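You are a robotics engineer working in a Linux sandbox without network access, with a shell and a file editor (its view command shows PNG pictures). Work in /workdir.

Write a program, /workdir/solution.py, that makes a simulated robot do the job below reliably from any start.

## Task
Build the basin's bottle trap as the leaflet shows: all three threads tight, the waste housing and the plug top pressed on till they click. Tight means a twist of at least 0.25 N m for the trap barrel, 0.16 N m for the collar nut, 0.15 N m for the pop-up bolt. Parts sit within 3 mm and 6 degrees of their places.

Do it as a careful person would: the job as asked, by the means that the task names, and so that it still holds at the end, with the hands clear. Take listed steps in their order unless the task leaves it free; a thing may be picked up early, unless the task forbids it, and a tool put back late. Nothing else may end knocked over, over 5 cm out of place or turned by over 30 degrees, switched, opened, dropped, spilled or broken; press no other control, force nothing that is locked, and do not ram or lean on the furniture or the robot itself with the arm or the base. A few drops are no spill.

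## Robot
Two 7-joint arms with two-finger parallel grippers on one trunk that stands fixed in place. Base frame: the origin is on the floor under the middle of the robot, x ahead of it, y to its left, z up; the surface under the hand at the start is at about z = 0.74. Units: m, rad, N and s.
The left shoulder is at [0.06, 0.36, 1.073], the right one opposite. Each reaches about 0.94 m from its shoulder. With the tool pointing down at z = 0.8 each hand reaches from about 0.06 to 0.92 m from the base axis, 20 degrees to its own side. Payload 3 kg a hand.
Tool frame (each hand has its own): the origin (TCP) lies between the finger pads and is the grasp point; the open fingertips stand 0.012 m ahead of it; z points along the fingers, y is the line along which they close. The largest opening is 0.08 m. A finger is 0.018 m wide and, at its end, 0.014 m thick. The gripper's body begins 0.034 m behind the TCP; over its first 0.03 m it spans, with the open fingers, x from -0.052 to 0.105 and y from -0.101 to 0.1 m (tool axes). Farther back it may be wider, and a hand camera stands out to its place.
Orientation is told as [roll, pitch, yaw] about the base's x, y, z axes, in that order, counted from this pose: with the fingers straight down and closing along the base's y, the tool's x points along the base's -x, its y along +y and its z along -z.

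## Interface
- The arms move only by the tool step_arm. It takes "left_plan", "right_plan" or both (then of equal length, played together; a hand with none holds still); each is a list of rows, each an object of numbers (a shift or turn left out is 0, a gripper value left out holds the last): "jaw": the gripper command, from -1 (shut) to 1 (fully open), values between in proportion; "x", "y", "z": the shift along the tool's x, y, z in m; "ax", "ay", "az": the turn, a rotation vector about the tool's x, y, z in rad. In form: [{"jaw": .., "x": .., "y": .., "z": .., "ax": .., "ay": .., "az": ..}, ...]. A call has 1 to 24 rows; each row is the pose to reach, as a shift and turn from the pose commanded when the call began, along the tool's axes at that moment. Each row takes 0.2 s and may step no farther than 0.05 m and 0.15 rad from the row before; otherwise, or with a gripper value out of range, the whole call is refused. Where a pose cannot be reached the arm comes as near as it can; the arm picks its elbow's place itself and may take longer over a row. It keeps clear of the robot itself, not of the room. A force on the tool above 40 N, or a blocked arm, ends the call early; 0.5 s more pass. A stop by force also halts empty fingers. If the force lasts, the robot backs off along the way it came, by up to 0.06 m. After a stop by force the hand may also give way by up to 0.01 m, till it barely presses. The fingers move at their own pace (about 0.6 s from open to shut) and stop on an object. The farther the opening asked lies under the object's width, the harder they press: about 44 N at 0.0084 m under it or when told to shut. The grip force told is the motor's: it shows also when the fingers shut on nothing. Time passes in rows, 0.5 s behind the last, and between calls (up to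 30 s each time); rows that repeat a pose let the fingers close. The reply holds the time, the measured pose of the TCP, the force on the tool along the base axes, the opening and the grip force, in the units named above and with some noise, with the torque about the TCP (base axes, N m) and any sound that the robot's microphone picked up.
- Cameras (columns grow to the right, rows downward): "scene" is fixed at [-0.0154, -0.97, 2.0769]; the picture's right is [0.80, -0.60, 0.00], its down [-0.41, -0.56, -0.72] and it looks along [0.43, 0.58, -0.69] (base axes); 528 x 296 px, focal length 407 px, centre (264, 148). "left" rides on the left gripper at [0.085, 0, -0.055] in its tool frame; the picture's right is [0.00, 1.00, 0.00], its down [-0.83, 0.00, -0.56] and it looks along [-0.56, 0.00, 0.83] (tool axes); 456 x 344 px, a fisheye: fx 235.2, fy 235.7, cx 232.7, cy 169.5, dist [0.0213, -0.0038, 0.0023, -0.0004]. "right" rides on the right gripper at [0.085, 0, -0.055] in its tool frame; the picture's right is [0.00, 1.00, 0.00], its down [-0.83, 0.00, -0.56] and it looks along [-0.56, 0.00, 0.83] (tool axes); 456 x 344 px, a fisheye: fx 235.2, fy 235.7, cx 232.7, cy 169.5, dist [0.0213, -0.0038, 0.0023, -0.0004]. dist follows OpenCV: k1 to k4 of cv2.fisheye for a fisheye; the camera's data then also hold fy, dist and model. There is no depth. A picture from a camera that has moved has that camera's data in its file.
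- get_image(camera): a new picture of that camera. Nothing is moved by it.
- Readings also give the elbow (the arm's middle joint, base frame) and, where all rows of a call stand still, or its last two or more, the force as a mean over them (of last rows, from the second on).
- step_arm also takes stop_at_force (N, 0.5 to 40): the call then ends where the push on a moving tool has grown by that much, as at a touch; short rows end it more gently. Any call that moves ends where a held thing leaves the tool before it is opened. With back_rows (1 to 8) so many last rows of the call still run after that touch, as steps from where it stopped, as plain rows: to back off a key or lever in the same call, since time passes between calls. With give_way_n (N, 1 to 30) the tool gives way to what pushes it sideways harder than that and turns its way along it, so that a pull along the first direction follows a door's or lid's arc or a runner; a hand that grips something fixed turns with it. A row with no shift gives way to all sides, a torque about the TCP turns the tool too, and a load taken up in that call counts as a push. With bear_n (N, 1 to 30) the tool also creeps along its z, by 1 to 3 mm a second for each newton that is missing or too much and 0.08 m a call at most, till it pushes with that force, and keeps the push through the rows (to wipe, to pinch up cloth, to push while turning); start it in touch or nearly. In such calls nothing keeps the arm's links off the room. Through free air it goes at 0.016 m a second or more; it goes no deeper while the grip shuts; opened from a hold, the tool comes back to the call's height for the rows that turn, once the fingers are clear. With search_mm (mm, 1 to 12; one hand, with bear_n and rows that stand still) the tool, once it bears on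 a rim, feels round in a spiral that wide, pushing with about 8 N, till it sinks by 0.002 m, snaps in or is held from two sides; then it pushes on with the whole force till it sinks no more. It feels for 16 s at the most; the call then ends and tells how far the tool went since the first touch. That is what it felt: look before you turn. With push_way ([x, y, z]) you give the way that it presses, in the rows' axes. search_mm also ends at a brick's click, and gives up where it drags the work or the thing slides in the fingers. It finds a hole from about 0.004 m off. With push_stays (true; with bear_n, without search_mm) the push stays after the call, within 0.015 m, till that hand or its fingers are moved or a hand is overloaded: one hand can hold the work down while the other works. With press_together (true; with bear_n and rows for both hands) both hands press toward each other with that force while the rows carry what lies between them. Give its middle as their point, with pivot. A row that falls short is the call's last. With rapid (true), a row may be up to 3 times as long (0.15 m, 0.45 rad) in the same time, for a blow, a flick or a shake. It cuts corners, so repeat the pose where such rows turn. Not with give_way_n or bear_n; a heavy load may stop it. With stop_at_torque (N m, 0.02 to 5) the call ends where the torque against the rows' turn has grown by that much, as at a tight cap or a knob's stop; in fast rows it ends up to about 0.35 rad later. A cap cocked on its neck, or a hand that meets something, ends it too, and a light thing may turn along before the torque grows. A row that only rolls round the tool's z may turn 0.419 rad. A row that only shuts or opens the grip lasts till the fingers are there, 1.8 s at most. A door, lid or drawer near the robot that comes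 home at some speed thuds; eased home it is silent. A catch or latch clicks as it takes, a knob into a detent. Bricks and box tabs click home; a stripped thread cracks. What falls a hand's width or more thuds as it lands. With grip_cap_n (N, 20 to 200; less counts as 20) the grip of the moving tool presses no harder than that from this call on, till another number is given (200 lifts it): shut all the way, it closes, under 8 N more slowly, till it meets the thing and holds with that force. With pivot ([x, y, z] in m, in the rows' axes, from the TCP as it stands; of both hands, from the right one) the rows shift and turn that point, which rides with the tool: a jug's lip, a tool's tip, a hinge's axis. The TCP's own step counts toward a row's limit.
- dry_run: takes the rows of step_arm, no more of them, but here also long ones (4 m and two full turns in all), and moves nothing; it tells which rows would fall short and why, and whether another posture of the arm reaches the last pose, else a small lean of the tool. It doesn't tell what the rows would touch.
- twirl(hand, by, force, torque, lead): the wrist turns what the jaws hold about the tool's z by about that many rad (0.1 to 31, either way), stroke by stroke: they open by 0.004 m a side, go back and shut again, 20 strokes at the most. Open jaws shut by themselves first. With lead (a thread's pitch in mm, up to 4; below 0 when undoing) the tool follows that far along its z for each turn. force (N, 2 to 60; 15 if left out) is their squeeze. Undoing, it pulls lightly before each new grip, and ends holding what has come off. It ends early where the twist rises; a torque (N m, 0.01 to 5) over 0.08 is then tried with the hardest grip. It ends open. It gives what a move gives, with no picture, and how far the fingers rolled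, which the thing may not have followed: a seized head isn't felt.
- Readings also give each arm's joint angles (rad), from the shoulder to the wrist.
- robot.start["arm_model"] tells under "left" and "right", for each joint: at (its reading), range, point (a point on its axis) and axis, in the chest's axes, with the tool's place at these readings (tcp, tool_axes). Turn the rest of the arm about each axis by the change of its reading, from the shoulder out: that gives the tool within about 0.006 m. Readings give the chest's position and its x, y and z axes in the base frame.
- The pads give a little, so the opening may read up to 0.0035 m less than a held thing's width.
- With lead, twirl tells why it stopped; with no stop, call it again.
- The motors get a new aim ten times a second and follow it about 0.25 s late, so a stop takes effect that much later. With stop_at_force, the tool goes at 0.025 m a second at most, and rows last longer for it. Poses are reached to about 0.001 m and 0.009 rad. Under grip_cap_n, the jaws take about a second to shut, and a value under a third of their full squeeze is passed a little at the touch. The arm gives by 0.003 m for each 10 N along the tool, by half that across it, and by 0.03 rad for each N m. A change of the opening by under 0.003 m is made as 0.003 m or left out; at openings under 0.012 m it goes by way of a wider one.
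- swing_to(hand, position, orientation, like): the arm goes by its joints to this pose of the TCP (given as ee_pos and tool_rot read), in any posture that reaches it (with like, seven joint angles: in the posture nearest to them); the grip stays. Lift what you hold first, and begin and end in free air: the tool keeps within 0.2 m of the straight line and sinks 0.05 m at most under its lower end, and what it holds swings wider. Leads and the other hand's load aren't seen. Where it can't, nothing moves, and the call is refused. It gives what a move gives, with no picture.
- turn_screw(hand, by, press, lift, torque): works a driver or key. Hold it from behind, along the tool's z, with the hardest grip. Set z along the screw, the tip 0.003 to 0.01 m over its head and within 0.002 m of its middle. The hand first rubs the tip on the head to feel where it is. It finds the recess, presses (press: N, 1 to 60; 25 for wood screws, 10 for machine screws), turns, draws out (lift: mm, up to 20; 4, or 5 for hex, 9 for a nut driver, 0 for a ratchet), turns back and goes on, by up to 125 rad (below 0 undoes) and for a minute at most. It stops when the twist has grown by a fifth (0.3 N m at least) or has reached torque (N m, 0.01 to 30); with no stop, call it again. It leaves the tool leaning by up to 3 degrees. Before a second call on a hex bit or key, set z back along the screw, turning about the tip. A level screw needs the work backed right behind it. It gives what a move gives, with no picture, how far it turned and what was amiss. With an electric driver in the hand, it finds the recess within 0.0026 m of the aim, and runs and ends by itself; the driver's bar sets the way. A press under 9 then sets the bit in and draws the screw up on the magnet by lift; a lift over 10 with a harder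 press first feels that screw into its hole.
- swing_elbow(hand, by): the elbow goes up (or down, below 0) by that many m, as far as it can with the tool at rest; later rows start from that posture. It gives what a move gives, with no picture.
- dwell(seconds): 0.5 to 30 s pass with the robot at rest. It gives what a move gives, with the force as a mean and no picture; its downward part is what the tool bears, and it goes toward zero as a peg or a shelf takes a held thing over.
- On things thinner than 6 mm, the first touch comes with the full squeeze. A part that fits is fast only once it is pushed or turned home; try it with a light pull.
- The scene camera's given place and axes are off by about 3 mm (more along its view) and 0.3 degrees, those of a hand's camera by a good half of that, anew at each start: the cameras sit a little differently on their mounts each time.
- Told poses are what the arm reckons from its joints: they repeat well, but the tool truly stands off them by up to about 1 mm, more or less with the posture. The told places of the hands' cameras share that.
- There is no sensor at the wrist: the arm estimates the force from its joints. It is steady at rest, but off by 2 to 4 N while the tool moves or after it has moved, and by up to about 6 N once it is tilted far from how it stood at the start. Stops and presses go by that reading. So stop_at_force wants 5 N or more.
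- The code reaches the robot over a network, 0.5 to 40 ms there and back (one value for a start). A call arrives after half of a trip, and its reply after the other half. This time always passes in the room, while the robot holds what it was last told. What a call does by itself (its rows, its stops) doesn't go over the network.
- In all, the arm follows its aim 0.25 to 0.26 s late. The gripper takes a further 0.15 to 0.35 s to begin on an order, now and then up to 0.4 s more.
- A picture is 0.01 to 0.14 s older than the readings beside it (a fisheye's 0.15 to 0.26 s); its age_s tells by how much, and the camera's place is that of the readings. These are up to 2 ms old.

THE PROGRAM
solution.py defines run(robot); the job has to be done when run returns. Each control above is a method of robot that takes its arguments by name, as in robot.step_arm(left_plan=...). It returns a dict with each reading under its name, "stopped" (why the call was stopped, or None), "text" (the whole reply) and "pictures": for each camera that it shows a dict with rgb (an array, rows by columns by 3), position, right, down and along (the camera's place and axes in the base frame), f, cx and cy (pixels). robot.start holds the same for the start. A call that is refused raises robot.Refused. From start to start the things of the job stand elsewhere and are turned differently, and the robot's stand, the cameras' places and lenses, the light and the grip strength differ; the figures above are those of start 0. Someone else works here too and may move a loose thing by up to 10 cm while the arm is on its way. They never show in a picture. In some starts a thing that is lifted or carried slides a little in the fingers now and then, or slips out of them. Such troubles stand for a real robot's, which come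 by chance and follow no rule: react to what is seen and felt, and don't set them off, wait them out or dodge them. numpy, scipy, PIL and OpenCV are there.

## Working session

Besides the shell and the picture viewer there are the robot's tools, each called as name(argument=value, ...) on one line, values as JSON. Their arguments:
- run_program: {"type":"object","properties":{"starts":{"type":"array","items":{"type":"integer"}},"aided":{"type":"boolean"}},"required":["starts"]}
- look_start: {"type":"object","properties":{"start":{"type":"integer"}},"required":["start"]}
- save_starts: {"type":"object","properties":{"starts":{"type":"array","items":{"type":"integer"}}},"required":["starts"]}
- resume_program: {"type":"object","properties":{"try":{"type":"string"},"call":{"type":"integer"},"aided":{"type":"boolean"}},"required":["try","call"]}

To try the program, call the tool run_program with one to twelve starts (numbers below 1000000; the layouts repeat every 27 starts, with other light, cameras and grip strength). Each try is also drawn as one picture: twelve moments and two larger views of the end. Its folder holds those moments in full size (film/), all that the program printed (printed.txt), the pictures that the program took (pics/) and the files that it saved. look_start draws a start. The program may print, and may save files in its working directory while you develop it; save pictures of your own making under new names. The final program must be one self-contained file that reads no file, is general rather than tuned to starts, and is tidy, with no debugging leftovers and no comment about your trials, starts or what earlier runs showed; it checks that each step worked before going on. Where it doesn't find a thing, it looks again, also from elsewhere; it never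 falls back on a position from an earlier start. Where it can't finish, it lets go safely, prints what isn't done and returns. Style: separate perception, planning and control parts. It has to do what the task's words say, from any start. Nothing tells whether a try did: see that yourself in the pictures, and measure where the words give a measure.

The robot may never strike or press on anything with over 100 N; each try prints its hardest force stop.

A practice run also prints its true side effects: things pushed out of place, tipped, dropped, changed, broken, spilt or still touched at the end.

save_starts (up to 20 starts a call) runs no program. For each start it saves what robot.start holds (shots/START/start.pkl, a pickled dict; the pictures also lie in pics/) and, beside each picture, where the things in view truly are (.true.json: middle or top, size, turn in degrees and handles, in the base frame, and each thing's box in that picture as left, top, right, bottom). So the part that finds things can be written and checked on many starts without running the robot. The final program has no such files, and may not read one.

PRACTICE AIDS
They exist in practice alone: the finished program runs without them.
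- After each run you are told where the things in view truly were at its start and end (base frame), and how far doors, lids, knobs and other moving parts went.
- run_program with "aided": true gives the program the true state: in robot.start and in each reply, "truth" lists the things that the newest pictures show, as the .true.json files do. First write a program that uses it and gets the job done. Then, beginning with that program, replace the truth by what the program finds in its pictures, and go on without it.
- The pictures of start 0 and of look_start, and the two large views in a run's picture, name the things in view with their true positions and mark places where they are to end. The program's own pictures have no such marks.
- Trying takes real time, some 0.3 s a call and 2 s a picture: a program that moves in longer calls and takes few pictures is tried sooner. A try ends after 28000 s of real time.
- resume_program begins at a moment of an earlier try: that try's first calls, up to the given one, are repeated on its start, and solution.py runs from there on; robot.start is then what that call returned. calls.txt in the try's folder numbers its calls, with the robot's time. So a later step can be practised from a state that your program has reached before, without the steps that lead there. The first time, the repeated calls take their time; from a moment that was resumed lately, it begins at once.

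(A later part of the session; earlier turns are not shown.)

```bash
cd /workdir; cat src/30_perception.py
```

```text
# ======================================================================
# Perception
# ======================================================================

SURE, DOUBTFUL = 0.56, 0.36
# The trap's own rims bear out some parts even where they are missing; these need a higher score there.
SEEN_ON_TRAP = {"tube": 0.5, "nut": 0.44, "housing": 0.45, "flange": 0.58, "plug": 0.48}
TINTED = ("green", "blue", "red", "brass")
STILL = np.zeros((1, 3))
# How far a fit may shift and turn a thing: a loose one, one on its floor, one that rests level there,
# one on the trap, and one on the trap whose height is known.
FREE = (0.004, 0.004, 0.004, 0.15, 0.15, 0.15)
GROUNDED = (0.004, 0.004, 0.0002, 0.05, 0.05, 0.15)
FLAT = (0.004, 0.004, 0.0002, 0.002, 0.002, 0.15)
ON_TRAP = (0.002, 0.002, 0.002, 0.015, 0.015, 0.1)
AT_HEIGHT = (0.002, 0.002, 0.0003, 0.01, 0.01, 0.1)


class View:
    """A hand camera's picture with the camera's model and the hand's pose."""

    BINS = 12

    def __init__(self, picture, hand, tool, opening, mounts):
        self.hand, self.tool, self.opening, self.mounts = hand, tool, opening, mounts
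        u, _, v = np.linalg.svd(np.array([picture["right"], picture["down"], picture["along"]], float).T)
        self.told = Pose(picture["position"], u @ v)
        self.focal = np.array([picture["f"], picture.get("fy", picture["f"])])
        self.centre = np.array([picture["cx"], picture["cy"]])
        self.distortion = np.r_[picture["dist"][::-1], 1.0]
        image = cv2.GaussianBlur(np.asarray(picture["rgb"], np.float32), (0, 0), 0.6)
        self.size = image.shape[:2]
        self.open_to = self._sight_range()
        sample = image[self.open_to > 1][::5] + 10
        image /= np.median(sample / sample.mean(axis=1, keepdims=True), axis=0)
        red, green, blue = np.moveaxis(image, 2, 0)
        self.light = (red + green + blue) / 3
        self.warm, self.leafy = (red - blue) / (3 * self.light + 30), (green - (red + blue) / 2) / (3 * self.light + 30)
        self._kept = {}

    @property
    def camera(self):
        return self.told @ self.mounts[self.hand]

    def seen_from(self, frame):
        """The same view in another frame."""
        view = copy.copy(self)
        view.told, view.tool = frame.inverse() @ self.told, frame.inverse() @ self.tool
        return view

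    def project(self, points):
        p = self.camera.local(points)
        aside = np.sqrt(p[..., 0] ** 2 + p[..., 1] ** 2) + 1e-12
        angle = np.minimum(np.arctan2(aside, p[..., 2]), 1.6)
        scale = angle * np.polyval(self.distortion, angle * angle) / aside
        return p[..., :2] * scale[..., None] * self.focal + self.centre

    def slopes(self, points):
        """How the pixels move with the points: one 3 by 2 matrix a point."""
        return (self.project(points[:, None] + 1e-5 * np.eye(3)) - self.project(points)[:, None]) / 1e-5

    def _sight_range(self):
        """For each pixel, how far the view is free of the hand itself."""
        free = np.full(self.size, 9.0, np.float32)
        half = self.opening / 2
        blocks = [[(-0.01, 0.019, y, y + 0.021, -0.06, -0.035)] for y in np.arange(-0.105, 0.1, 0.021)]
        for side in (-1, 1):
            pad = (-0.009, 0.009, side * half, side * (half + 0.013), -0.007, 0.012)
            knuckle = (-0.008, 0.008, side * (half + 0.005), side * (half + 0.016), -0.012, -0.005)
            root = (-0.008, 0.008, side * (half + 0.016), side * (half + 0.03), -0.04, -0.028)
            blocks += [[pad], [knuckle, root]]
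        for boxes in blocks:
            corners = self.tool(np.array([(x, y, z) for b in boxes for x in b[:2] for y in b[2:4] for z in b[4:]]))
            hull = cv2.convexHull(np.rint(self.project(corners)).astype(np.int32))
            cv2.fillConvexPoly(free, hull, float(np.linalg.norm(corners - self.camera.t, axis=1).min()))
        v, u = np.indices(self.size)
        free[np.hypot((u - self.centre[0]) / self.focal[0], (v - self.centre[1]) / self.focal[1]) > 1.1] = 0
        free[[0, -1]], free[:, [0, -1]] = 0, 0
        return cv2.erode(free, np.ones((5, 5), np.uint8))

    def spots(self, points):
        """The flat index of each point's pixel, and whether the camera sees that far there."""
        pixels = (self.project(points) + 0.5).astype(np.int32)
        index = pixels[..., 1].clip(0, self.size[0] - 1) * self.size[1] + pixels[..., 0].clip(0, self.size[1] - 1)
        ray = points - self.camera.t
        return index, self.open_to.take(index) ** 2 > np.einsum("...i,...i", ray, ray)

    def shows(self, points):
        return self.spots(points)[1]

    def _keep(self, key, make):
        if key not in self._kept:
            self._kept[key] = make()
        return self._kept[key]

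    def features(self, tinted):
        """The picture's channels, weighted for a thing that stands out by its hue or by its brightness."""
        weights = (0.25, 150, 150) if tinted else (1, 60, 60)
        return self._keep(("features", tinted),
                          lambda: np.dstack([self.light, self.warm, self.leafy]) * np.float32(weights))

    def edge_maps(self, tinted):
        """How much each pixel's neighbourhood looks like an edge, for each direction of the edge's normal."""
        def make():
            gx, gy = (cv2.Sobel(self.features(tinted), cv2.CV_32F, *order) / 8 for order in ((1, 0), (0, 1)))
            xx, xy, yy = (gx * gx).sum(axis=2), (gx * gy).sum(axis=2), (gy * gy).sum(axis=2)
            strength, angle = np.sqrt(xx + yy), 0.5 * np.arctan2(2 * xy, xx - yy)
            v, u = np.indices(self.size, np.float32)
            sure = np.clip((strength - 1.5) / (8 if tinted else 5), 0, 1)
            for side in (-1, 1):
                sure *= strength >= cv2.remap(strength, u + side * np.cos(angle), v + side * np.sin(angle),
                                              cv2.INTER_LINEAR)
            layers = [sure * np.maximum(np.cos(2 * angle - 2 * np.pi * k / self.BINS), 0) ** 3
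                      for k in range(self.BINS)]
            maps = np.array([cv2.GaussianBlur(cv2.dilate(layer, np.ones((3, 3))), (0, 0), 0.8) for layer in layers])
            return (maps - 0.7 * np.roll(maps, self.BINS // 2, axis=0)).astype(np.float16)
        return self._keep(("edges", tinted), make)

    def colour_map(self, colour):
        """Which pixels may belong to a thing of this colour."""
        def make():
            warm, leafy = self.warm, self.leafy
            neutral = (np.abs(warm) < 0.09) & (np.abs(leafy) < 0.035)
            return {"green": leafy > 0.06, "blue": warm < -0.12, "red": (leafy < -0.05) & (warm > 0.06),
                    "brass": (warm > 0.13) & (leafy > 0.005), "wood": (warm > 0.08) & (np.abs(leafy) < 0.035),
                    "white": neutral & (self.light > 115), "black": self.light < 70, "neutral": neutral}[colour]
        return self._keep(colour, make)

    def find_edges(self, pixels, normals, reach, tinted):
        """The offset of the likeliest edge along each normal and how clear it is."""
        offsets = np.arange(-reach - 1, reach + 1.01, 0.5)
        along = normals[:, ::-1] * (1, -1)
        profile = 0
        for aside in (-1, 0, 1):
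            at = (pixels + aside * along)[:, None] + offsets[:, None] * normals[:, None]
            profile += cv2.remap(self.features(tinted), at.astype(np.float32), None, cv2.INTER_CUBIC) / 3
        slope = np.linalg.norm(profile[:, 2:] - profile[:, :-2], axis=2)
        low, mid, high = slope[:, :-2], slope[:, 1:-1], slope[:, 2:]
        offsets = offsets[2:-2]
        merit = ((mid >= low) & (mid > high)) * np.sqrt(mid) * np.exp(-0.7 * (offsets / reach) ** 2)
        n, best = np.arange(len(pixels)), merit.argmax(axis=1)
        low, mid, high = low[n, best], mid[n, best], high[n, best]
        fine = 0.25 * (high - low) / np.maximum(2 * mid - low - high, 1e-3)
        return offsets[best] + np.clip(fine, -0.5, 0.5), (merit[n, best] > 0) * np.clip((mid - 1.5) / 8, 0, 1)


class Contour:
    """The edges of a thing that a view should show."""

    def __init__(self, view, name, pose, others=(), spacing=3.0, clipped=True):
        shape, eye = SHAPES[name], view.camera.t
        distance = np.linalg.norm(pose(shape.middle) - eye)
        stride = max(1, int(round(spacing * distance / view.focal[0] / Lathe.STEP)))
        points, tangents, weights, places = shape.edges(pose.local(eye), stride)
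        points, tangents = pose(points), tangents @ pose.R.T
        seen = view.shows(points) if clipped else np.ones(len(points), bool)
        for other, place in others:
            if other != name:
                seen &= ~SHAPES[other].hides(place.local(points), place.local(eye))
        self.points, self.places, self.tinted = points[seen], places[seen], shape.colour in TINTED
        self.pixels, self.slopes = view.project(self.points), view.slopes(self.points)
        along = np.einsum("ni,nij->nj", tangents[seen], self.slopes)
        self.weights = weights[seen] * np.minimum(np.linalg.norm(along, axis=1) * distance / view.focal[0], 1)
        self.normals = unit(along[:, ::-1] * (1, -1))
        angles = np.arctan2(self.normals[:, 1], self.normals[:, 0])
        self.layers = np.rint(angles / np.pi * View.BINS).astype(int) % View.BINS * view.open_to.size


def fit(things, views, spreads, others=(), reaches=(4, 3, 2, 1.5, 1.5), calibrate=False):
    """Moves the things' poses, and with calibrate the cameras' mounts, till their edges meet the pictures'.

    spreads holds, for each thing, how far its shift and turn may lie off the first guess, by base axes.
    Returns the new poses and, for each thing, the share of its edges that were found.
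    """
    names, poses, mounts = list(things), dict(things), views[0].mounts
    size, first_mount = 6 * (len(names) + len(HANDS)), 6 * len(names)
    mount_spread = [0.002, 0.002, 0.003, 0.003, 0.003, 0.003] if calibrate else [1e-9] * 6
    stiffness = np.r_[np.concatenate([spreads[n] for n in names]), np.tile(mount_spread, len(HANDS))] ** -2.0
    drift = np.zeros(size)
    if calibrate:
        drift[first_mount:] = np.concatenate([np.r_[mounts[h].t, turn_of(mounts[h].R)] for h in HANDS])
    for reach in reaches:
        blocks = []
        for k, name in enumerate(names):
            middle = poses[name](SHAPES[name].middle)
            for view in views:
                contour = Contour(view, name, poses[name], [*poses.items(), *others])
                if len(contour.points) < 6:
                    continue
                offset, clear = view.find_edges(contour.pixels, contour.normals, reach, name == "bolt")
                push = np.einsum("nij,nj->ni", contour.slopes, contour.normals)
                row, camera, m = np.zeros((len(push), size)), view.camera, first_mount + 6 * HANDS.index(view.hand)
                row[:, 6 * k:6 * k + 6] = np.c_[push, np.cross(contour.points - middle, push)]
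                row[:, m:m + 6] = -np.c_[push @ camera.R, np.cross(contour.points - camera.t, push) @ camera.R]
                blocks.append((row, offset, contour.weights * clear, contour.weights, np.full(len(push), k)))
        if not blocks:
            return poses, dict.fromkeys(names, 0.0)
        rows, offsets, weights, wanted, owners = (np.concatenate(column) for column in zip(*blocks))
        step = np.zeros(size)
        for width in (reach, reach / 2, reach / 3, reach / 3):
            trust = weights / (1 + ((offsets - rows @ step) / width) ** 2) ** 2
            step = np.linalg.solve((rows.T * trust) @ rows + np.diag(stiffness),
                                   rows.T @ (trust * offsets) - stiffness * drift)
        drift += step
        for name, change in zip(names, step.reshape(-1, 6)):
            poses[name] = poses[name].turned(change[3:], poses[name](SHAPES[name].middle)).shifted(change[:3])
        if calibrate:
            for hand, change in zip(HANDS, step[first_mount:].reshape(-1, 6)):
                mounts[hand] = mounts[hand] @ Pose(change[:3], turn(change[3:]))
    met = np.minimum(2 * weights, wanted) * np.exp(-0.5 * ((offsets - rows @ step) / 0.7) ** 2)
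    return poses, {n: met[owners == k].sum() / (wanted[owners == k].sum() + 3) for k, n in enumerate(names)}


def colour_share(name, pose, views, shifts=STILL, others=()):
    """For each shift of the pose, the share of the thing's skin in view that has its colour."""
    shape, matching, in_view = SHAPES[name], 0, 1
    for view in views:
        eye = view.camera.t
        points = shape.skin[(unit(pose.local(eye) - shape.skin) * shape.normals).sum(axis=1) > 0.4]
        points = pose(points[np.linspace(0, len(points) - 1, 48 if others else 24).astype(int)])
        for thing, place in ((name, pose), *others):
            points = points[~SHAPES[thing].hides(place.local(points), place.local(eye))]
        index, seen = view.spots(points + shifts[:, None])
        matching += (seen & view.colour_map(shape.colour).take(index)).sum(axis=1)
        in_view += seen.sum(axis=1)
    return matching / in_view


def edge_score(name, pose, views, shifts=STILL, turns=STILL, others=(), spacing=3.0):
    """How well the pictures' edges bear out the pose, for each small turn (rows) and each shift (columns)."""
    middle, turns = pose(SHAPES[name].middle), Rotation.from_rotvec(turns).as_matrix()
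    found, sought, whole = 0, 0, 1e-9
    for view in views:
        contour = Contour(view, name, pose, others, spacing, clipped=False)
        turned = np.einsum("kij,nj->kni", turns, contour.points - middle) + middle
        index, seen = view.spots(turned[:, None] + shifts[:, None])
        found += (seen * view.edge_maps(contour.tinted).take(index + contour.layers)) @ contour.weights
        sought, whole = sought + seen @ contour.weights, max(whole, contour.weights.sum())
    return found / (sought + 0.15 * whole)


def colour_factor(share):
    return np.clip(share / 0.4 - 0.4, 0, 1)


def lattice(steps, counts):
    """Vectors that are sums of whole multiples of the steps, up to the counts either way."""
    multiples = np.stack(np.meshgrid(*[np.arange(-n, n + 1) for n in counts]), axis=-1)
    return multiples.reshape(-1, len(counts)) @ np.array(steps)


def sharpen(name, pose, views, others, shift, twist):
    """Tries poses round a guess, twice and finer the second time; shift and twist are the first steps."""
    for scale, spacing in ((1.0, 7.0), (0.4, 5.0)):
        turns = lattice(pose.R.T * twist * scale, (2, 2, 0) if SHAPES[name].round else (2, 1, 1))
        shifts = lattice(np.eye(3) * shift * scale, (3, 3, 2) if scale == 1 else (2, 2, 2))
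        score = edge_score(name, pose, views, shifts, turns, others, spacing)
        score *= 1 - 0.01 * np.linalg.norm(turns, axis=1)[:, None] / twist
        k, m = np.unravel_index(score.argmax(), score.shape)
        pose = pose.turned(turns[k], pose(SHAPES[name].middle)).shifted(shifts[m])
    return pose


def settle(name, guess, views, others, spread=FREE, known=False):
    """Fits one thing from a guess. Returns how well the pictures bear the result out, and the pose.

    The colour counts less for a thing that is known to be there, since the hand may shade it.
    """
    poses, met = fit({name: guess}, views, {name: spread}, others, (3, 2.5, 2, 1.5, 1.5))
    pose = poses[name]
    edges = max(edge_score(name, pose, views, others=others)[0, 0], 0)
    colour = max(colour_factor(colour_share(name, pose, views)[0]), 0.7 * known)
    if SHAPES[name].round:
        pose = Pose(pose.t, axes_from(pose.axis, guess.R[:, 0]))
    return float(np.sqrt(met[name] * edges * colour)), pose


def refit(name, guess, views, world):
    """Fits a loose part near where it was last seen, and sets it on its floor if the pictures allow that."""
    shape, others = SHAPES[name], world.others(name)
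    starts = (guess, sharpen(name, guess, views, others, 0.002, 0.06))
    score, pose = max((settle(name, start, views, others, known=True) for start in starts), key=lambda found: found[0])
    middle, level = pose(shape.middle), nearest_rest(name, pose)
    sight = sum(unit(middle - view.camera.t) for view in views)
    choices = [(level, FLAT)] * int(shape.round and pose.gap(Pose(R=level))[1] < 0.2) + [(pose.R, GROUNDED)]
    for R, spread in choices:
        rest = Pose(middle - R @ shape.middle, R)
        lift = (world.floor(rest(shape.skin), -0.002) - rest(shape.skin)[:, 2]).max()
        if -0.006 < lift < 0.012:
            found = settle(name, rest.shifted(lift * sight / min(sight[2], -0.5)), views, others, spread, known=True)
            if found[0] > (0.75 if lift > 0.002 else 0.9) * score:
                return found
    return score, pose


def fit_held(name, guess, view):
    """A held part's pose in the tool frame: near the guess, unless the picture clearly shows that it has slid.

    Between the pads it can only slide downward and swing about them.
    """
    downward = -view.tool.R[2] * (1, 0, 1)
    pads = Pose(PAD_CENTRE * Z, axes_from(downward, np.cross(Y, downward)))
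    views, guess = [view.seen_from(view.tool @ pads)], pads.inverse() @ guess
    across = 0.001 if name in RINGS else 0.0004
    score, near = settle(name, guess, views, (), (0.0007, across, 0.0007, 10 * across, 0.03, 0.008), known=True)
    best = (score, guess.toward(near, 0.5))
    if score < 0.7:
        shifts = lattice([0.001 * X, 0.001 * Z], (2, 12)) + 0.008 * Z
        swung = [guess.turned(angle * Y, 0 * Z) for angle in np.arange(-0.9, 0.91, 0.05)]
        scores = np.array([edge_score(name, pose, views, shifts)[0] for pose in swung])
        k, m = np.unravel_index(scores.argmax(), scores.shape)
        spread = (0.0005, across, 0.002, 10 * across, 0.05, 0.008)
        slid = settle(name, swung[k].shifted(shifts[m]), views, (), spread, known=True)
        if slid[0] > 1.2 * score:
            best = slid
    return best[0], pads @ best[1]


def fit_on_trap(name, views, world):
    """Fits a part that should sit on the trap's axis, at any height that it may have there and turned any way."""
    step, others, seat = STEPS[name], world.others(name), world.place_for(name, STEPS[name].seat)
    name = "stem" if name == "sieve" else name
    shifts = lattice([0.001 * X, 0.001 * Y, Z], (2, 2, 0))
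    shifts = np.concatenate([shifts + z * Z for z in np.arange(0, step.entry - step.seat + 0.003, 0.0015)])
    guesses = [seat] if SHAPES[name].round else spun(seat, np.arange(0, 2 * np.pi, 0.07))
    scores = np.array([edge_score(name, guess, views, shifts, others=others)[0] for guess in guesses])
    k, m = np.unravel_index(scores.argmax(), scores.shape)
    starts = [guesses[k], guesses[k].shifted(shifts[m])]
    best = max((settle(name, start, views, others, ON_TRAP, known=True) for start in starts), key=lambda found: found[0])
    if best[0] < SURE:
        for start in (starts[1], starts[1].at_height(BOARD_Z + step.entry)):
            askew = settle(name, sharpen(name, start, views, others, 0.003, 0.16), views, others, known=True)
            if askew[0] > 1.25 * best[0]:
                best = askew
    return best[0] * (colour_share(name, best[1], views, others=others)[0] > 0.35), best[1]


def thread_ripple(pose, view):
    """How strongly the picture ripples with the pitch of the bolt's thread at the bolt's foot."""
    heights = np.arange(0.002, 0.0105, 0.0001)
    bearings = azimuth(pose.local(view.camera.t)) + np.linspace(-0.9, 0.9, 13)
    points = pose(np.array([[0.004 * heading(b) + z * Z for z in heights] for b in bearings]))
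    seen = view.shows(points) & ~SHAPES["bolt"].hides(pose.local(points).reshape(-1, 3),
                                                      pose.local(view.camera.t)).reshape(points.shape[:2])
    if seen.mean() < 0.5:
        return np.nan
    light = np.log(cv2.remap(view.light, view.project(points).astype(np.float32), None, cv2.INTER_CUBIC).clip(0) + 20)
    light -= cv2.blur(light, (int(round(THREADS["bolt"].pitch / 0.0001)) | 1, 1))
    weights = seen * np.hanning(len(heights))
    waves = np.exp(2j * np.pi * np.outer(heights, np.linspace(0.92, 1.08, 5)) / THREADS["bolt"].pitch)
    lines = (light * weights) @ waves / weights.sum()
    return 100 * max(np.abs(np.exp(1j * lag * bearings) @ lines).max() for lag in np.arange(-3, 3.1, 0.5))


def best_views(views, point, count):
    """The nearest of the views that have the point in their picture."""
    near = [v for v in views if between(unit(point - v.camera.t), v.camera.axis) < 1.0]
    return sorted(near, key=lambda v: np.linalg.norm(point - v.camera.t) + 0.1 * (not v.shows(point)))[:count]


def resting_poses(name, tilt):
    """The thing's poses on a floor at height 0 with its middle over the origin, for a tilt in degrees."""
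    shape, level = SHAPES[name], tilt in (0, 180)
    rolls = (0,) if shape.round or level else (np.pi / 2 - 0.19, 0.19 - np.pi / 2)
    for yaw in np.linspace(0, 2 * np.pi, 1 if shape.round and level else 24, endpoint=False):
        for roll in rolls:
            R = turn(yaw * Z) @ turn(np.radians(tilt) * Y) @ turn(roll * Z)
            middle = R @ shape.middle
            yield Pose([-middle[0], -middle[1], -(shape.skin @ R[2]).min()], R)


def nearest_rest(name, pose):
    """The axes nearest to the pose's with which a part stands or lies on a level floor."""
    up = pose.R[2]
    ups = [rest.R[2] for tilt in set(RESTS[name]) & {0, 90, 180} for rest in resting_poses(name, tilt)]
    if SHAPES[name].round:
        ups = [np.hypot(u[0], u[1]) * heading(azimuth(up)) + u[2] * Z for u in ups]
    best = max(ups, key=lambda u: u @ up)
    return pose.R @ turn(unit(np.cross(best, up)) * between(best, up))


def is_possible(name, pose, world):
    """Whether a thing could rest so: on the floor, and not within another."""
    skin = pose(SHAPES[name].skin)
    above, near = skin[:, 2] - world.floor(skin, -0.004), skin[:, 2] - world.floor(skin, 0.004)
    if above.min() < -0.006 or near.min() > 0.012 or world.at_easel(pose(SHAPES[name].middle)):
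        return False
    return all((SHAPES[other].distance(place.local(skin)) < -0.001).mean() < 0.03
               for other, place in world.others(name))


def patches(name, rest, views, world, low, high):
    """Splits the bounds into patches: a centre, its views and the shifts from it at which the colour fits.

    Patches with much of the thing's colour on the board come first.
    """
    counts = np.ceil((high - low) / 0.11).astype(int)
    size, found = (high - low) / counts, []
    step = 0.003 if SHAPES[name].round and abs(rest.axis[2]) > 0.99 else 0.005
    grid = lattice([step * X, step * Y], (size / 2 / step + 1).astype(int))
    for index in np.ndindex(*counts):
        centre = np.r_[low + (np.array(index) + 0.5) * size, BOARD_Z]
        near = best_views(views, centre, 3)
        if near:
            shifts = grid + (world.floor(centre + grid) - BOARD_Z)[:, None] * Z
            share = colour_share(name, rest.shifted(centre), near, shifts) * ~world.at_easel(centre + shifts)
            for other, _ in world.others(name):
                share *= np.linalg.norm((centre + shifts - world.middle(other))[:, :2], axis=1) > 0.022
            if share.max() > 0.22:
                hope = (share ** 4 * np.where(shifts[:, 2] < -0.004, 0.02, 1)).sum()
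                found.append((hope, centre, near, shifts[share > 0.22]))
    return [patch[1:] for patch in sorted(found, key=lambda patch: -patch[0])]


def guesses_in(name, rests, patch):
    """The likeliest poses in a patch, with their scores."""
    centre, near, shifts = patch
    found = []
    for rest in rests:
        pose = rest.shifted(centre)
        score = edge_score(name, pose, near, shifts, spacing=5.0)[0] * colour_factor(colour_share(name, pose, near, shifts))
        for _ in range(2):
            best = score.argmax()
            found.append((score[best], pose.shifted(shifts[best])))
            score = score * (np.linalg.norm(shifts - shifts[best], axis=1) > 0.015)
    return sorted(found, key=lambda guess: -guess[0])[:4]


def search(name, views, world, low, high, tilts=None, enough=SURE):
    """Looks for a thing that rests with its middle within the bounds. Returns the best score and pose."""
    best, others = (0.0, None), world.others(name)
    for tilt in tilts or RESTS[name]:
        rests = list(resting_poses(name, tilt))
        todo, guesses = patches(name, rests[0], views, world, low, high), []
        while todo:
            count = len(todo) if len(rests) == 1 else 1 if best[0] == 0 and len(todo) > 12 else 3
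            guesses += [guess for patch in todo[:count] for guess in guesses_in(name, rests, patch)]
            todo, guesses = todo[count:], sorted(guesses, key=lambda guess: -guess[0])
            for _ in range(6 if len(rests) == 1 or not todo else 2):
                if not guesses or guesses[0][0] < max(0.07, 0.25 * best[0]):
                    break
                guess = guesses.pop(0)[1]
                near = best_views(views, guess(SHAPES[name].middle), 4)
                score, pose = settle(name, sharpen(name, guess, near[:3], others, 0.003, 0.16), near, others)
                if score > best[0] and is_possible(name, pose, world):
                    best = (score, pose)
            if best[0] > enough:
                return best
    return best


def find_board(views, low, high):
    """The board's pose, from the holder in its middle and its outline; None if it isn't seen."""
    score, holder = search("holder", views, World(), low, high, (0,))
    if score < 0.3:
        return None
    guesses = [Pose([*holder.t[:2], BOARD_Z], turn(yaw * Z)) for yaw in np.arange(-0.6, 0.6, 0.008)]
    board = max(guesses, key=lambda guess: edge_score("board", guess, views)[0, 0])
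    board = fit({"board": board}, views, {"board": [0.002, 0.002, 1e-6, 1e-6, 1e-6, 0.02]})[0]["board"]
    return Pose([*holder.t[:2], BOARD_Z], board.R)


def calibrate(views, world):
    """Corrects the cameras' mounts, and the world's things with them, from views of them from many sides."""
    spreads = {name: FLAT if name in ("holder", "base") else FREE for name in world.things}
    things = {name: pose for name, pose in world.things.items() if name not in ("peg", "socket")}
    things = fit(things, views, spreads, reaches=(6, 5, 4, 3, 2, 1.5), calibrate=True)[0]
    world.things.update(things)
    world.set_board(Pose(things["holder"].t, world.board.R).at_height(BOARD_Z))
```

```bash
cd /workdir; cat tmp/tw2.py; grep -l "nut does not sit right" runs/036_*/printed.txt; grep -h -c "" runs/036_*/log.txt | head -3; cat lg.sh; cat src/10_geometry.py | sed -n 1,110p
```

```text
import re,glob,numpy as np
for f in sorted(glob.glob('/workdir/runs/036_*/log.txt')):
    cur=None
    for l in open(f):
        w=l.split()
        if len(w)<3: continue
        if w[2]=='moment':
            m=re.search(r'-> (\S+) top(\S+) yaw(\S+)',l); v=tuple(map(float,m.groups()))
            if cur is None: base=v
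            else: cur['r'].append(v)
        elif w[2]=='twist': cur=dict(name=w[3],n=w[0],r=[],g=[])
        elif w[2]=='grip' and cur is not None: cur['g'].append((len(cur['r']),w[-1]))
        elif w[2]=='release_trap' and cur is not None:
            r=np.array(cur['r']).reshape(-1,3)
            e=np.median([base[0]-r[:,0],r[:,1]-base[1],(base[2]-r[:,2])/0.03],axis=0); need=dict(barrel=.25,nut=.16,bolt=.15)[cur['name']]
            k=next((i for i in range(len(e)) if (e[max(i-7,0):i+1]>1.4*need).sum()>=3),None)
            if cur['name']=='bolt' or k is None or k>9: print(f.split('/')[-2][4:],cur['name'],cur['n'],k,' '.join(f'{100*x:.0f}' for x in e[:90]))
            else: print(f.split('/')[-2][4:],cur['name'],cur['n'],k)
            cur=None
runs/036_start10/printed.txt
651
231
1467
#!/bin/bash
# lg.sh run from to [width]
awk -v a=$2 -v b=$3 '$1>=a && $1<=b || $1!~/^[0-9]+$/' /workdir/runs/$1/log.txt | sed -E 's/ +/ /g; s/\(v[0-9 v]+\)//; s/ \. / /' | cut -c1-${4:-190}
"""Builds a basin's bottle trap from its loose parts with two arms.

Perception fits solids of revolution to the edges in the hand cameras' pictures.
Planning picks grasps and hand poses that the arms reach and that touch nothing.
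Control moves the arms, guards every contact and works the threads.
The job goes through the leaflet's steps and checks each before the next.
"""
import copy
import time
from collections import namedtuple
from itertools import islice, pairwise, product

import cv2
import numpy as np
from scipy.spatial.transform import Rotation

# ======================================================================
# Geometry
# ======================================================================

X, Y, Z = np.eye(3)
HANDS = ("left", "right")
TABLE_Z = 0.740
BOARD_Z = TABLE_Z + 0.008
BOARD_HALF = np.array([0.1275, 0.37])
PAD_CENTRE, PAD_HALF = 0.003, 0.009
SPINS = np.linspace(0, 2 * np.pi, 24, endpoint=False)


def unit(v):
    return v / (np.linalg.norm(v, axis=-1, keepdims=True) + 1e-12)


def heading(angle):
    return np.array([np.cos(angle), np.sin(angle), 0.0])


def azimuth(v):
    return float(np.arctan2(v[1], v[0]))


def wrap(angle):
    return (angle + np.pi) % (2 * np.pi) - np.pi


def between(a, b):
    """The angle between two unit vectors."""
    return float(np.arccos(np.clip(a @ b, -1, 1)))


def turn(vector):
    """The rotation matrix of a rotation vector."""
    return cv2.Rodrigues(np.asarray(vector, float))[0]


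def turn_of(matrix):
    """The rotation vector of a rotation matrix."""
    return Rotation.from_matrix(matrix).as_rotvec()


def axes_from(z, x_hint):
    """Right-handed axes with the given z and with x as near as it can be to the hint."""
    z = unit(np.asarray(z, float))
    x = unit(x_hint - z * (z @ x_hint))
    return np.stack([x, np.cross(z, x), z], axis=1)


class Pose:
    """A rigid transform: the origin t and the axes R of one frame in another."""

    def __init__(self, t=(0, 0, 0), R=np.eye(3)):
        self.t, self.R = np.array(t, float), np.array(R, float)

    def __call__(self, points):
        return points @ self.R.T + self.t

    def __matmul__(self, other):
        return Pose(self(other.t), self.R @ other.R)

    def local(self, points):
        return (points - self.t) @ self.R

    def inverse(self):
        return Pose(-self.t @ self.R, self.R.T)

    def shifted(self, shift):
        return Pose(self.t + shift, self.R)

    def backed(self, distance):
        """The pose drawn back along its own z."""
        return self.shifted(-distance * self.axis)

    def at_height(self, z):
        return self.shifted((z - self.t[2]) * Z)

    def turned(self, vector, about):
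        M = turn(vector)
        return Pose(about + M @ (self.t - about), M @ self.R)

    def gap(self, other):
        """Distance and angle to another pose."""
        return np.linalg.norm(other.t - self.t), np.linalg.norm(turn_of(self.R.T @ other.R))

    def toward(self, other, share):
        return Pose(self.t + share * (other.t - self.t), self.R @ turn(share * turn_of(self.R.T @ other.R)))

    @property
    def axis(self):
        return self.R[:, 2]
```

```bash
cd /workdir; grep -n "nut does not sit right" runs/036_start10/log.txt | head -3; n=$(grep -m1 "nut does not sit right" runs/036_start10/log.txt | awk '{print $1}'); ./lg.sh 036_start10 $((n-75)) $((n+12)) 200 | grep -v "moment" | tail -42; python tmp/tw2.py | cut -c1-230 | head -30
```

```text
807:1110   1594 PRINT While fitting the nut: the nut does not sit right on the trap
1035 1467 travel right <726.2 -24.8 976.0 t180.0 x165> 0.08
1039 1472 travel right <755.0 -21.0 976.0 t180.0 x30> 0.08
1043 1480 fit_on_trap barrel  -> (0.5353 <740.5 -29.6 793.8 t0.4 x108>) mid[0.7352, -0.0132, 0.8299] TRUTH [0.734, -0.014, 0.831] t0 y110.0 cpu7
1043 1480 look_at [0.7415, -0.0308, 0.884] 0.13 2 
1043 1480 fit_on_trap nut  -> (0.6371 <740.4 -29.6 856.2 t0.4 x-0>) mid[0.7404, -0.0297, 0.8667] TRUTH [0.74, -0.03, 0.867] t0 y21.0 
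1043 1480 outlet_turn nut -> 0 
1043 1480 travel left <698.8 96.5 837.4 t94.0 x-72> 0.048 [7]
1043 1480 _leave right
1049 1503 travel right <740.4 -29.6 929.5 t180.0 x-15> 0.062 [7] False
1054 1512 aim_at nut  -> True <741.3 -29.4 856.9 t0.3 x-0>TRUTH [0.74, -0.03, 0.867] t0 y21.0 
1057 1516 feel right <741.3 -29.4 879.4 t180.0 x-15> -> 0.0005913 at<741.6 -29.7 879.0 t179.7 x-15> F[0.8, -0.4, -1.4] 
1058 1517 hold_trap nut (1.035 left G<58.0 -0.0 37.2 t94.0 x180>w0.032 0 (1.022 right <0.0 0.0 22.5 t180.0 x-15> 1.963))
1059 1517 aim_at barrel  -> True <739.1 -30.1 795.0 t0.3 x108>TRUTH [0.734, -0.014, 0.831] t0 y110.0 
1062 1523 feel left <721.6 25.2 832.2 t94.0 x-72> -> 0.001091 at<721.9 25.3 833.2 t94.0 x-70> F[0.7, 1.1, 0.2] 
1065 1526 grip left 0.032 200 -> None w0.0314 f38.6 
1066 1527 twist nut (1.022 right <0.0 0.0 22.5 t180.0 x-15> 1.963) -0.4982
1067 1528 grip right 0.05 24 -> None w0.0489 f23.5 
1083 1550 grip right 0.05 24 -> None w0.0489 f22.7 
1091 1561 release_trap nut right (1.035 left G<58.0 -0.0 37.2 t94.0 x180>w0.032 0 (1.022 right <0.0 0.0 22.5 t180.0 x-15> 1.963))
1091 1561 let_go left 0.048 0.075
1095 1568 PRINT The nut is tight with a twist of 0.30 N m
1096 1568 look_at [0.7415, -0.0308, 0.884] 0.13 2 
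1096 1568 travel right <753.4 -27.6 936.8 t180.0 x-165> 0.08
1096 1568 _leave left
1102 1577 fit_on_trap nut  -> (0.453 <739.4 -19.1 858.9 t7.8 x0>) mid[0.7391, -0.0177, 0.8693] TRUTH [0.738, -0.017, 0.87] t7 y17.0 
1102 1577 look_at [0.7415, -0.0308, 0.884] 0.13 4 
1102 1577 travel right <730.9 -36.9 936.8 t180.0 x30> 0.08
1106 1586 travel right <738.3 -27.5 938.0 t162.0 x135> 0.08
1110 1594 fit_on_trap nut  -> (0.4802 <739.3 -18.5 858.4 t7.5 x1>) mid[0.7391, -0.0171, 0.8688] TRUTH [0.738, -0.017, 0.87] t7 y17.0 
1110 1594 PRINT While fitting the nut: the nut does not sit right on the trap
1110 1594 recover
1110 1594 look_at [0.7415, -0.0308, 0.884] 0.13 2 ()
1110 1594 travel right <750.2 -39.5 936.8 t180.0 x135> 0.08
1113 1598 travel right <750.2 -22.1 936.8 t180.0 x-135> 0.08
1116 1602 fit_on_trap nut  -> (0.3881 <741.6 -20.4 859.4 t15.2 x2>) mid[0.7403, -0.0179, 0.8695] TRUTH [0.738, -0.017, 0.87] t7 y17.0 
1116 1602 look_at [0.7415, -0.0308, 0.884] 0.13 4 
1116 1602 travel right <732.8 -22.1 936.8 t180.0 x-45> 0.08
1119 1607 travel right <732.8 -39.5 936.8 t180.0 x45> 0.08
1122 1611 fit_on_trap nut  -> (0.1928 <741.6 -18.8 868.4 t6.8 x-1>) mid[0.7417, -0.02, 0.8788] TRUTH [0.738, -0.017, 0.87] t7 y17.0 
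1122 1611 ===== nut real3407 cpu155
1122 1611 turn_part nut 9.403
1122 1611 travel right <741.6 -20.4 931.9 t180.0 x23> 0.062 [7] True
start0 barrel 320 3
start0 nut 569 3
start10 barrel 232 6
start10 barrel 405 3
start10 barrel 576 5
start10 barrel 756 4
start10 nut 1066 3
start10 nut 1397 3
start10 bolt 1843 81 1 -3 -7 0 0 -6 -3 -3 -4 0 -3 1 -7 2 -0 1 0 -7 -3 -8 0 -7 2 2 -6 -1 -12 -5 0 -10 -5 -6 -7 0 -9 -1 0 -6 -5 -3 -9 -5 0 -3 -9 -8 -2 -5 -9 -6 3 -3 -8 -5 -11 0 -0 3 1 -1 1 -1 0 1 -3 -1 -7 4 14 11 15 28 11 13 14 7 7 
start10 bolt 2001 4 17 37 23 18 37 18 15 34 18 27 30 24 22 28 24 27
start11 barrel 246 6
start11 barrel 415 None 33 16 -3 38 27 2 34 10 8 32 10 7 33 23 7 33 17 -7 33 17 -2 30 10 0 23 20 0 21 17 -8 27 10 -7 27 10 0 23 10 7 30 20 -7 27 13 -7 33 13 -7 23 20 -3 23 17 0 27 17 -7 30 10 -3 20 20 7 30 17 0 23 17 -7 30 10 -7 7
start11 barrel 587 2
start15 barrel 331 31 7 0 13 -1 5 10 10 7 11 13 3 3 5 4 5 15 10 7 3 7 7 7 10 3 10 3 6 5 50 37 20 49 52 33 27 49 50 33 20 49 53
start15 nut 663 3
start15 bolt 1119 None 5 11 13 20 13 9 2 23 -0 5 14 26 2 14 17 3
start2 barrel 352 2
start2 nut 635 2
start4 barrel 326 5
start4 nut 545 3
start4 bolt 1450 5 17 17 27 23 19 28 10 9 19 10
start5 barrel 256 5
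start5 nut 485 2
start5 bolt 962 None 4 4 -7 -5 -3 -7 -7 -7 5 -12 -13 -3 0 -7 -5 0 -7 -5 -3 -13 -3 -3 -7 0 -7 -7 -7 -7 -7 -7 -6 -7 4 0 -7 -4 -10 -7 -13 -13 -10 -13 -13 1 -3 -10 -3 -7 0 -7 -7 -7 -7 -13 -13 -7 -3 -7 -7 4 -13 -13 -5 -6 -6 -10 0 -4 8 
start6 barrel 237 2
start6 nut 467 2
start6 bolt 894 5 14 18 23 13 27 27 17 39 47 30
start8 barrel 290 4
start8 nut 536 3
```

```bash
cd /workdir; ./lg.sh 036_start10 1066 1096 120; sed -n '1088,1098p' runs/036_start10/calls.txt | cut -c1-220; cat dv.py
```

```text
1066 1527 moment left [0.7413, -0.0294, 0.8569] -> -0.4982 top0.11 yaw-2.831 
1066 1527 twist nut (1.022 right <0.0 0.0 22.5 t180.0 x-15> 1.963) -0.4982
1067 1528 grip right 0.05 24 -> None w0.0489 f23.5 
1068 1529 moment left [0.7413, -0.0294, 0.8569] -> -0.8207 top0.64 yaw-2.841 
1069 1531 moment left [0.7413, -0.0294, 0.8569] -> -0.6015 top0.44 yaw-2.836 
1070 1533 moment left [0.7413, -0.0294, 0.8569] -> -0.6349 top0.56 yaw-2.838 
1071 1534 moment left [0.7413, -0.0294, 0.8569] -> -0.866 top0.67 yaw-2.837 
1072 1536 moment left [0.7413, -0.0294, 0.8569] -> -0.3449 top0.28 yaw-2.832 
1073 1537 moment left [0.7413, -0.0294, 0.8569] -> -0.8816 top0.68 yaw-2.836 
1074 1539 moment left [0.7413, -0.0294, 0.8569] -> -0.6413 top0.44 yaw-2.834 
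1075 1540 moment left [0.7413, -0.0294, 0.8569] -> -0.3483 top0.29 yaw-2.826 
1076 1541 moment left [0.7413, -0.0294, 0.8569] -> -0.7019 top0.62 yaw-2.836 
1077 1543 moment left [0.7413, -0.0294, 0.8569] -> -0.6781 top0.50 yaw-2.834 
1078 1544 moment left [0.7413, -0.0294, 0.8569] -> -0.4028 top0.20 yaw-2.829 
1079 1545 moment left [0.7413, -0.0294, 0.8569] -> -0.6511 top0.58 yaw-2.838 
1083 1550 grip right 0.05 24 -> None w0.0489 f22.7 
1084 1552 moment left [0.7413, -0.0294, 0.8569] -> -0.9969 top0.61 yaw-2.844 
1085 1553 moment left [0.7413, -0.0294, 0.8569] -> -0.795 top0.34 yaw-2.836 
1086 1555 moment left [0.7413, -0.0294, 0.8569] -> -0.7934 top0.43 yaw-2.838 
1087 1556 moment left [0.7413, -0.0294, 0.8569] -> -0.9717 top0.70 yaw-2.843 
1088 1557 moment left [0.7413, -0.0294, 0.8569] -> -0.7565 top0.52 yaw-2.837 
1089 1558 moment left [0.7413, -0.0294, 0.8569] -> -0.8859 top0.39 yaw-2.834 
1090 1559 moment left [0.7413, -0.0294, 0.8569] -> -0.7473 top0.35 yaw-2.832 
1091 1561 moment left [0.7413, -0.0294, 0.8569] -> -1.005 top0.66 yaw-2.834 
1091 1561 release_trap nut right (1.035 left G<58.0 -0.0 37.2 t94.0 x180>w0.032 0 (1.022 right <0.0 0.0 22.5 t180.0 x-15
1091 1561 let_go left 0.048 0.075
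1095 1568 PRINT The nut is tight with a twist of 0.30 N m
1096 1568 look_at [0.7415, -0.0308, 0.884] 0.13 2 
1096 1568 travel right <753.4 -27.6 936.8 t180.0 x-165> 0.08
1096 1568 _leave left
1088 1557.2 s step_arm
1089 1558.3 s step_arm
1090 1559.4 s step_arm
1091 1561.0 s step_arm
1092 1562.1 s step_arm
1093 1564.4 s step_arm
1094 1566.0 s step_arm
1095 1567.9 s step_arm
1096 1568.2 s get_image
1097 1568.4 s dry_run
1098 1573.1 s step_arm
import glob,pickle,numpy as np,cv2
def build(upto='99'):
    return ''.join(open(f).read() for f in sorted(glob.glob('/workdir/src/*.py')) if f.split('/')[-1][:2]<=upto)
exec(compile(build(),'built','exec'))
TN={'hair sieve':'sieve','base seal':'seal','dip tube':'tube','tube washer':'washer','waste gasket':'gasket','strainer flange':'flange','trap barrel':'barrel','collar nut':'nut','waste housing':'housing','pop-up bolt':'bolt','plug top':'plug','trap base':'base','grey draining board':'holder'}
def rpy2R(r): return Rotation.from_euler('xyz',r).as_matrix()@np.diag([-1.,1,-1])
def tpose(t):
    n=TN[t['name']]; s=SHAPES[n]; c=np.array(t['centre']); y=np.radians(t['yaw'])
    if n=='holder': return Pose([c[0],c[1],BOARD_Z])
    if t['tilt']>60:
        a=heading(y-np.pi/2)*(-1 if n=='bolt' else 1); ti=np.radians(t['tilt']); a=a*np.sin(ti)+Z*np.cos(ti); R=axes_from(a,heading(y))
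    else: R=axes_from(Z,heading(y))
    off=s.middle+(0.0175*X if n=='barrel' else 0)
    P=Pose(c-R@off,R)
    if t['tilt']==0 and abs(P.t[2]-BOARD_Z)<0.0012: P.t[2]=BOARD_Z
    return P
def loadrun(run):
    S=pickle.load(open(f'/workdir/runs/{run}/saved.pkl','rb')); mounts={h:Pose() for h in HANDS}; out=[]
    for s in S:
        h=s['cam']
        if h=='scene': continue
        r=s['read']; v=View(s['pic'],h,Pose(r[h+'_ee_pos'],rpy2R(r[h+'_tool_rot'])),r[h+'_width'],mounts)
        v.name=s['name']; v.rgb=s['pic']['rgb']; v.raw={TN[t['name']]:t for t in (s['truth'] or []) if t['name'] in TN}; v.truth={k:tpose(t) for k,t in v.raw.items()}; out.append(v)
    return out
def draw(v,things,sc=3,crop=None,mask=False,label=''):
    im=np.ascontiguousarray(v.rgb).copy()
    if mask: im[v.open_to<1]=(im[v.open_to<1]*0.7+np.array([60,0,60])).astype(np.uint8)
    im=cv2.resize(im,None,fx=sc,fy=sc,interpolation=cv2.INTER_CUBIC)
    for n,p in things.items():
        c=Contour(v,n,p,things.items())
        for q,w in zip(c.pixels,c.weights):
            cv2.circle(im,tuple(np.rint(((q+0.5)*sc-0.5)*16).astype(int)),16,(255,0,0) if w>0.4 else (255,0,255),-1,cv2.LINE_AA,4)
    if crop is not None:
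        c,r=crop; u=((v.project(c)+0.5)*sc).astype(int); r=int(r*sc); im=np.pad(im,((r,r),(r,r),(0,0)))
        u=np.clip(u,0,np.array(im.shape[1::-1])-2*r); im=im[u[1]:u[1]+2*r,u[0]:u[0]+2*r]
    im=np.ascontiguousarray(im[::-1,::-1]); cv2.putText(im,label,(4,16),0,0.55,(255,255,0),2); return im
def sheet(ims,cols,out='/workdir/tmp/a.png'):
    H=max(i.shape[0] for i in ims);W=max(i.shape[1] for i in ims)
    ims=[np.pad(i,((0,H-i.shape[0]),(0,W-i.shape[1]),(0,0))) for i in ims]
    while len(ims)%cols: ims.append(np.zeros_like(ims[0]))
    cv2.imwrite(out,np.vstack([np.hstack(ims[i:i+cols]) for i in range(0,len(ims),cols)])[:,:,::-1])
def load2(run):
    S=pickle.load(open(f'/workdir/runs/{run}/saved.pkl','rb')); V=loadrun(run)
    for k,(s,v) in enumerate(zip(S,V)):
        v.k=k; v.mounts={h:Pose(*p) for h,p in s['mounts'].items()}; v.things={n:Pose(*p) for n,p in s['things'].items()}; v.built=s['built']; v.read=s['read']
    return V
def wld(v):
    w=World(); w.things=dict(v.things); w.built=list(v.built); w.board=Pose(w.things['holder'].t,turn(Z*(azimuth(w.things['peg'].t-w.things['holder'].t)-np.arctan2(.32,.06)))); return w
def byname(V,*ns): return [next(v for v in V if int(v.name)==n) for n in ns]
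def start_of(run):
    return pickle.load(open(sorted(glob.glob(f'/workdir/runs/{run}/state*.pkl'))[0],'rb'))['start']
def fp(x): return f'<{x.t[0]*1000:.1f} {x.t[1]*1000:.1f} {x.t[2]*1000:.1f} t{np.degrees(x.tilt):.1f} x{np.degrees(azimuth(x.R[:,0])):.0f}>'
```

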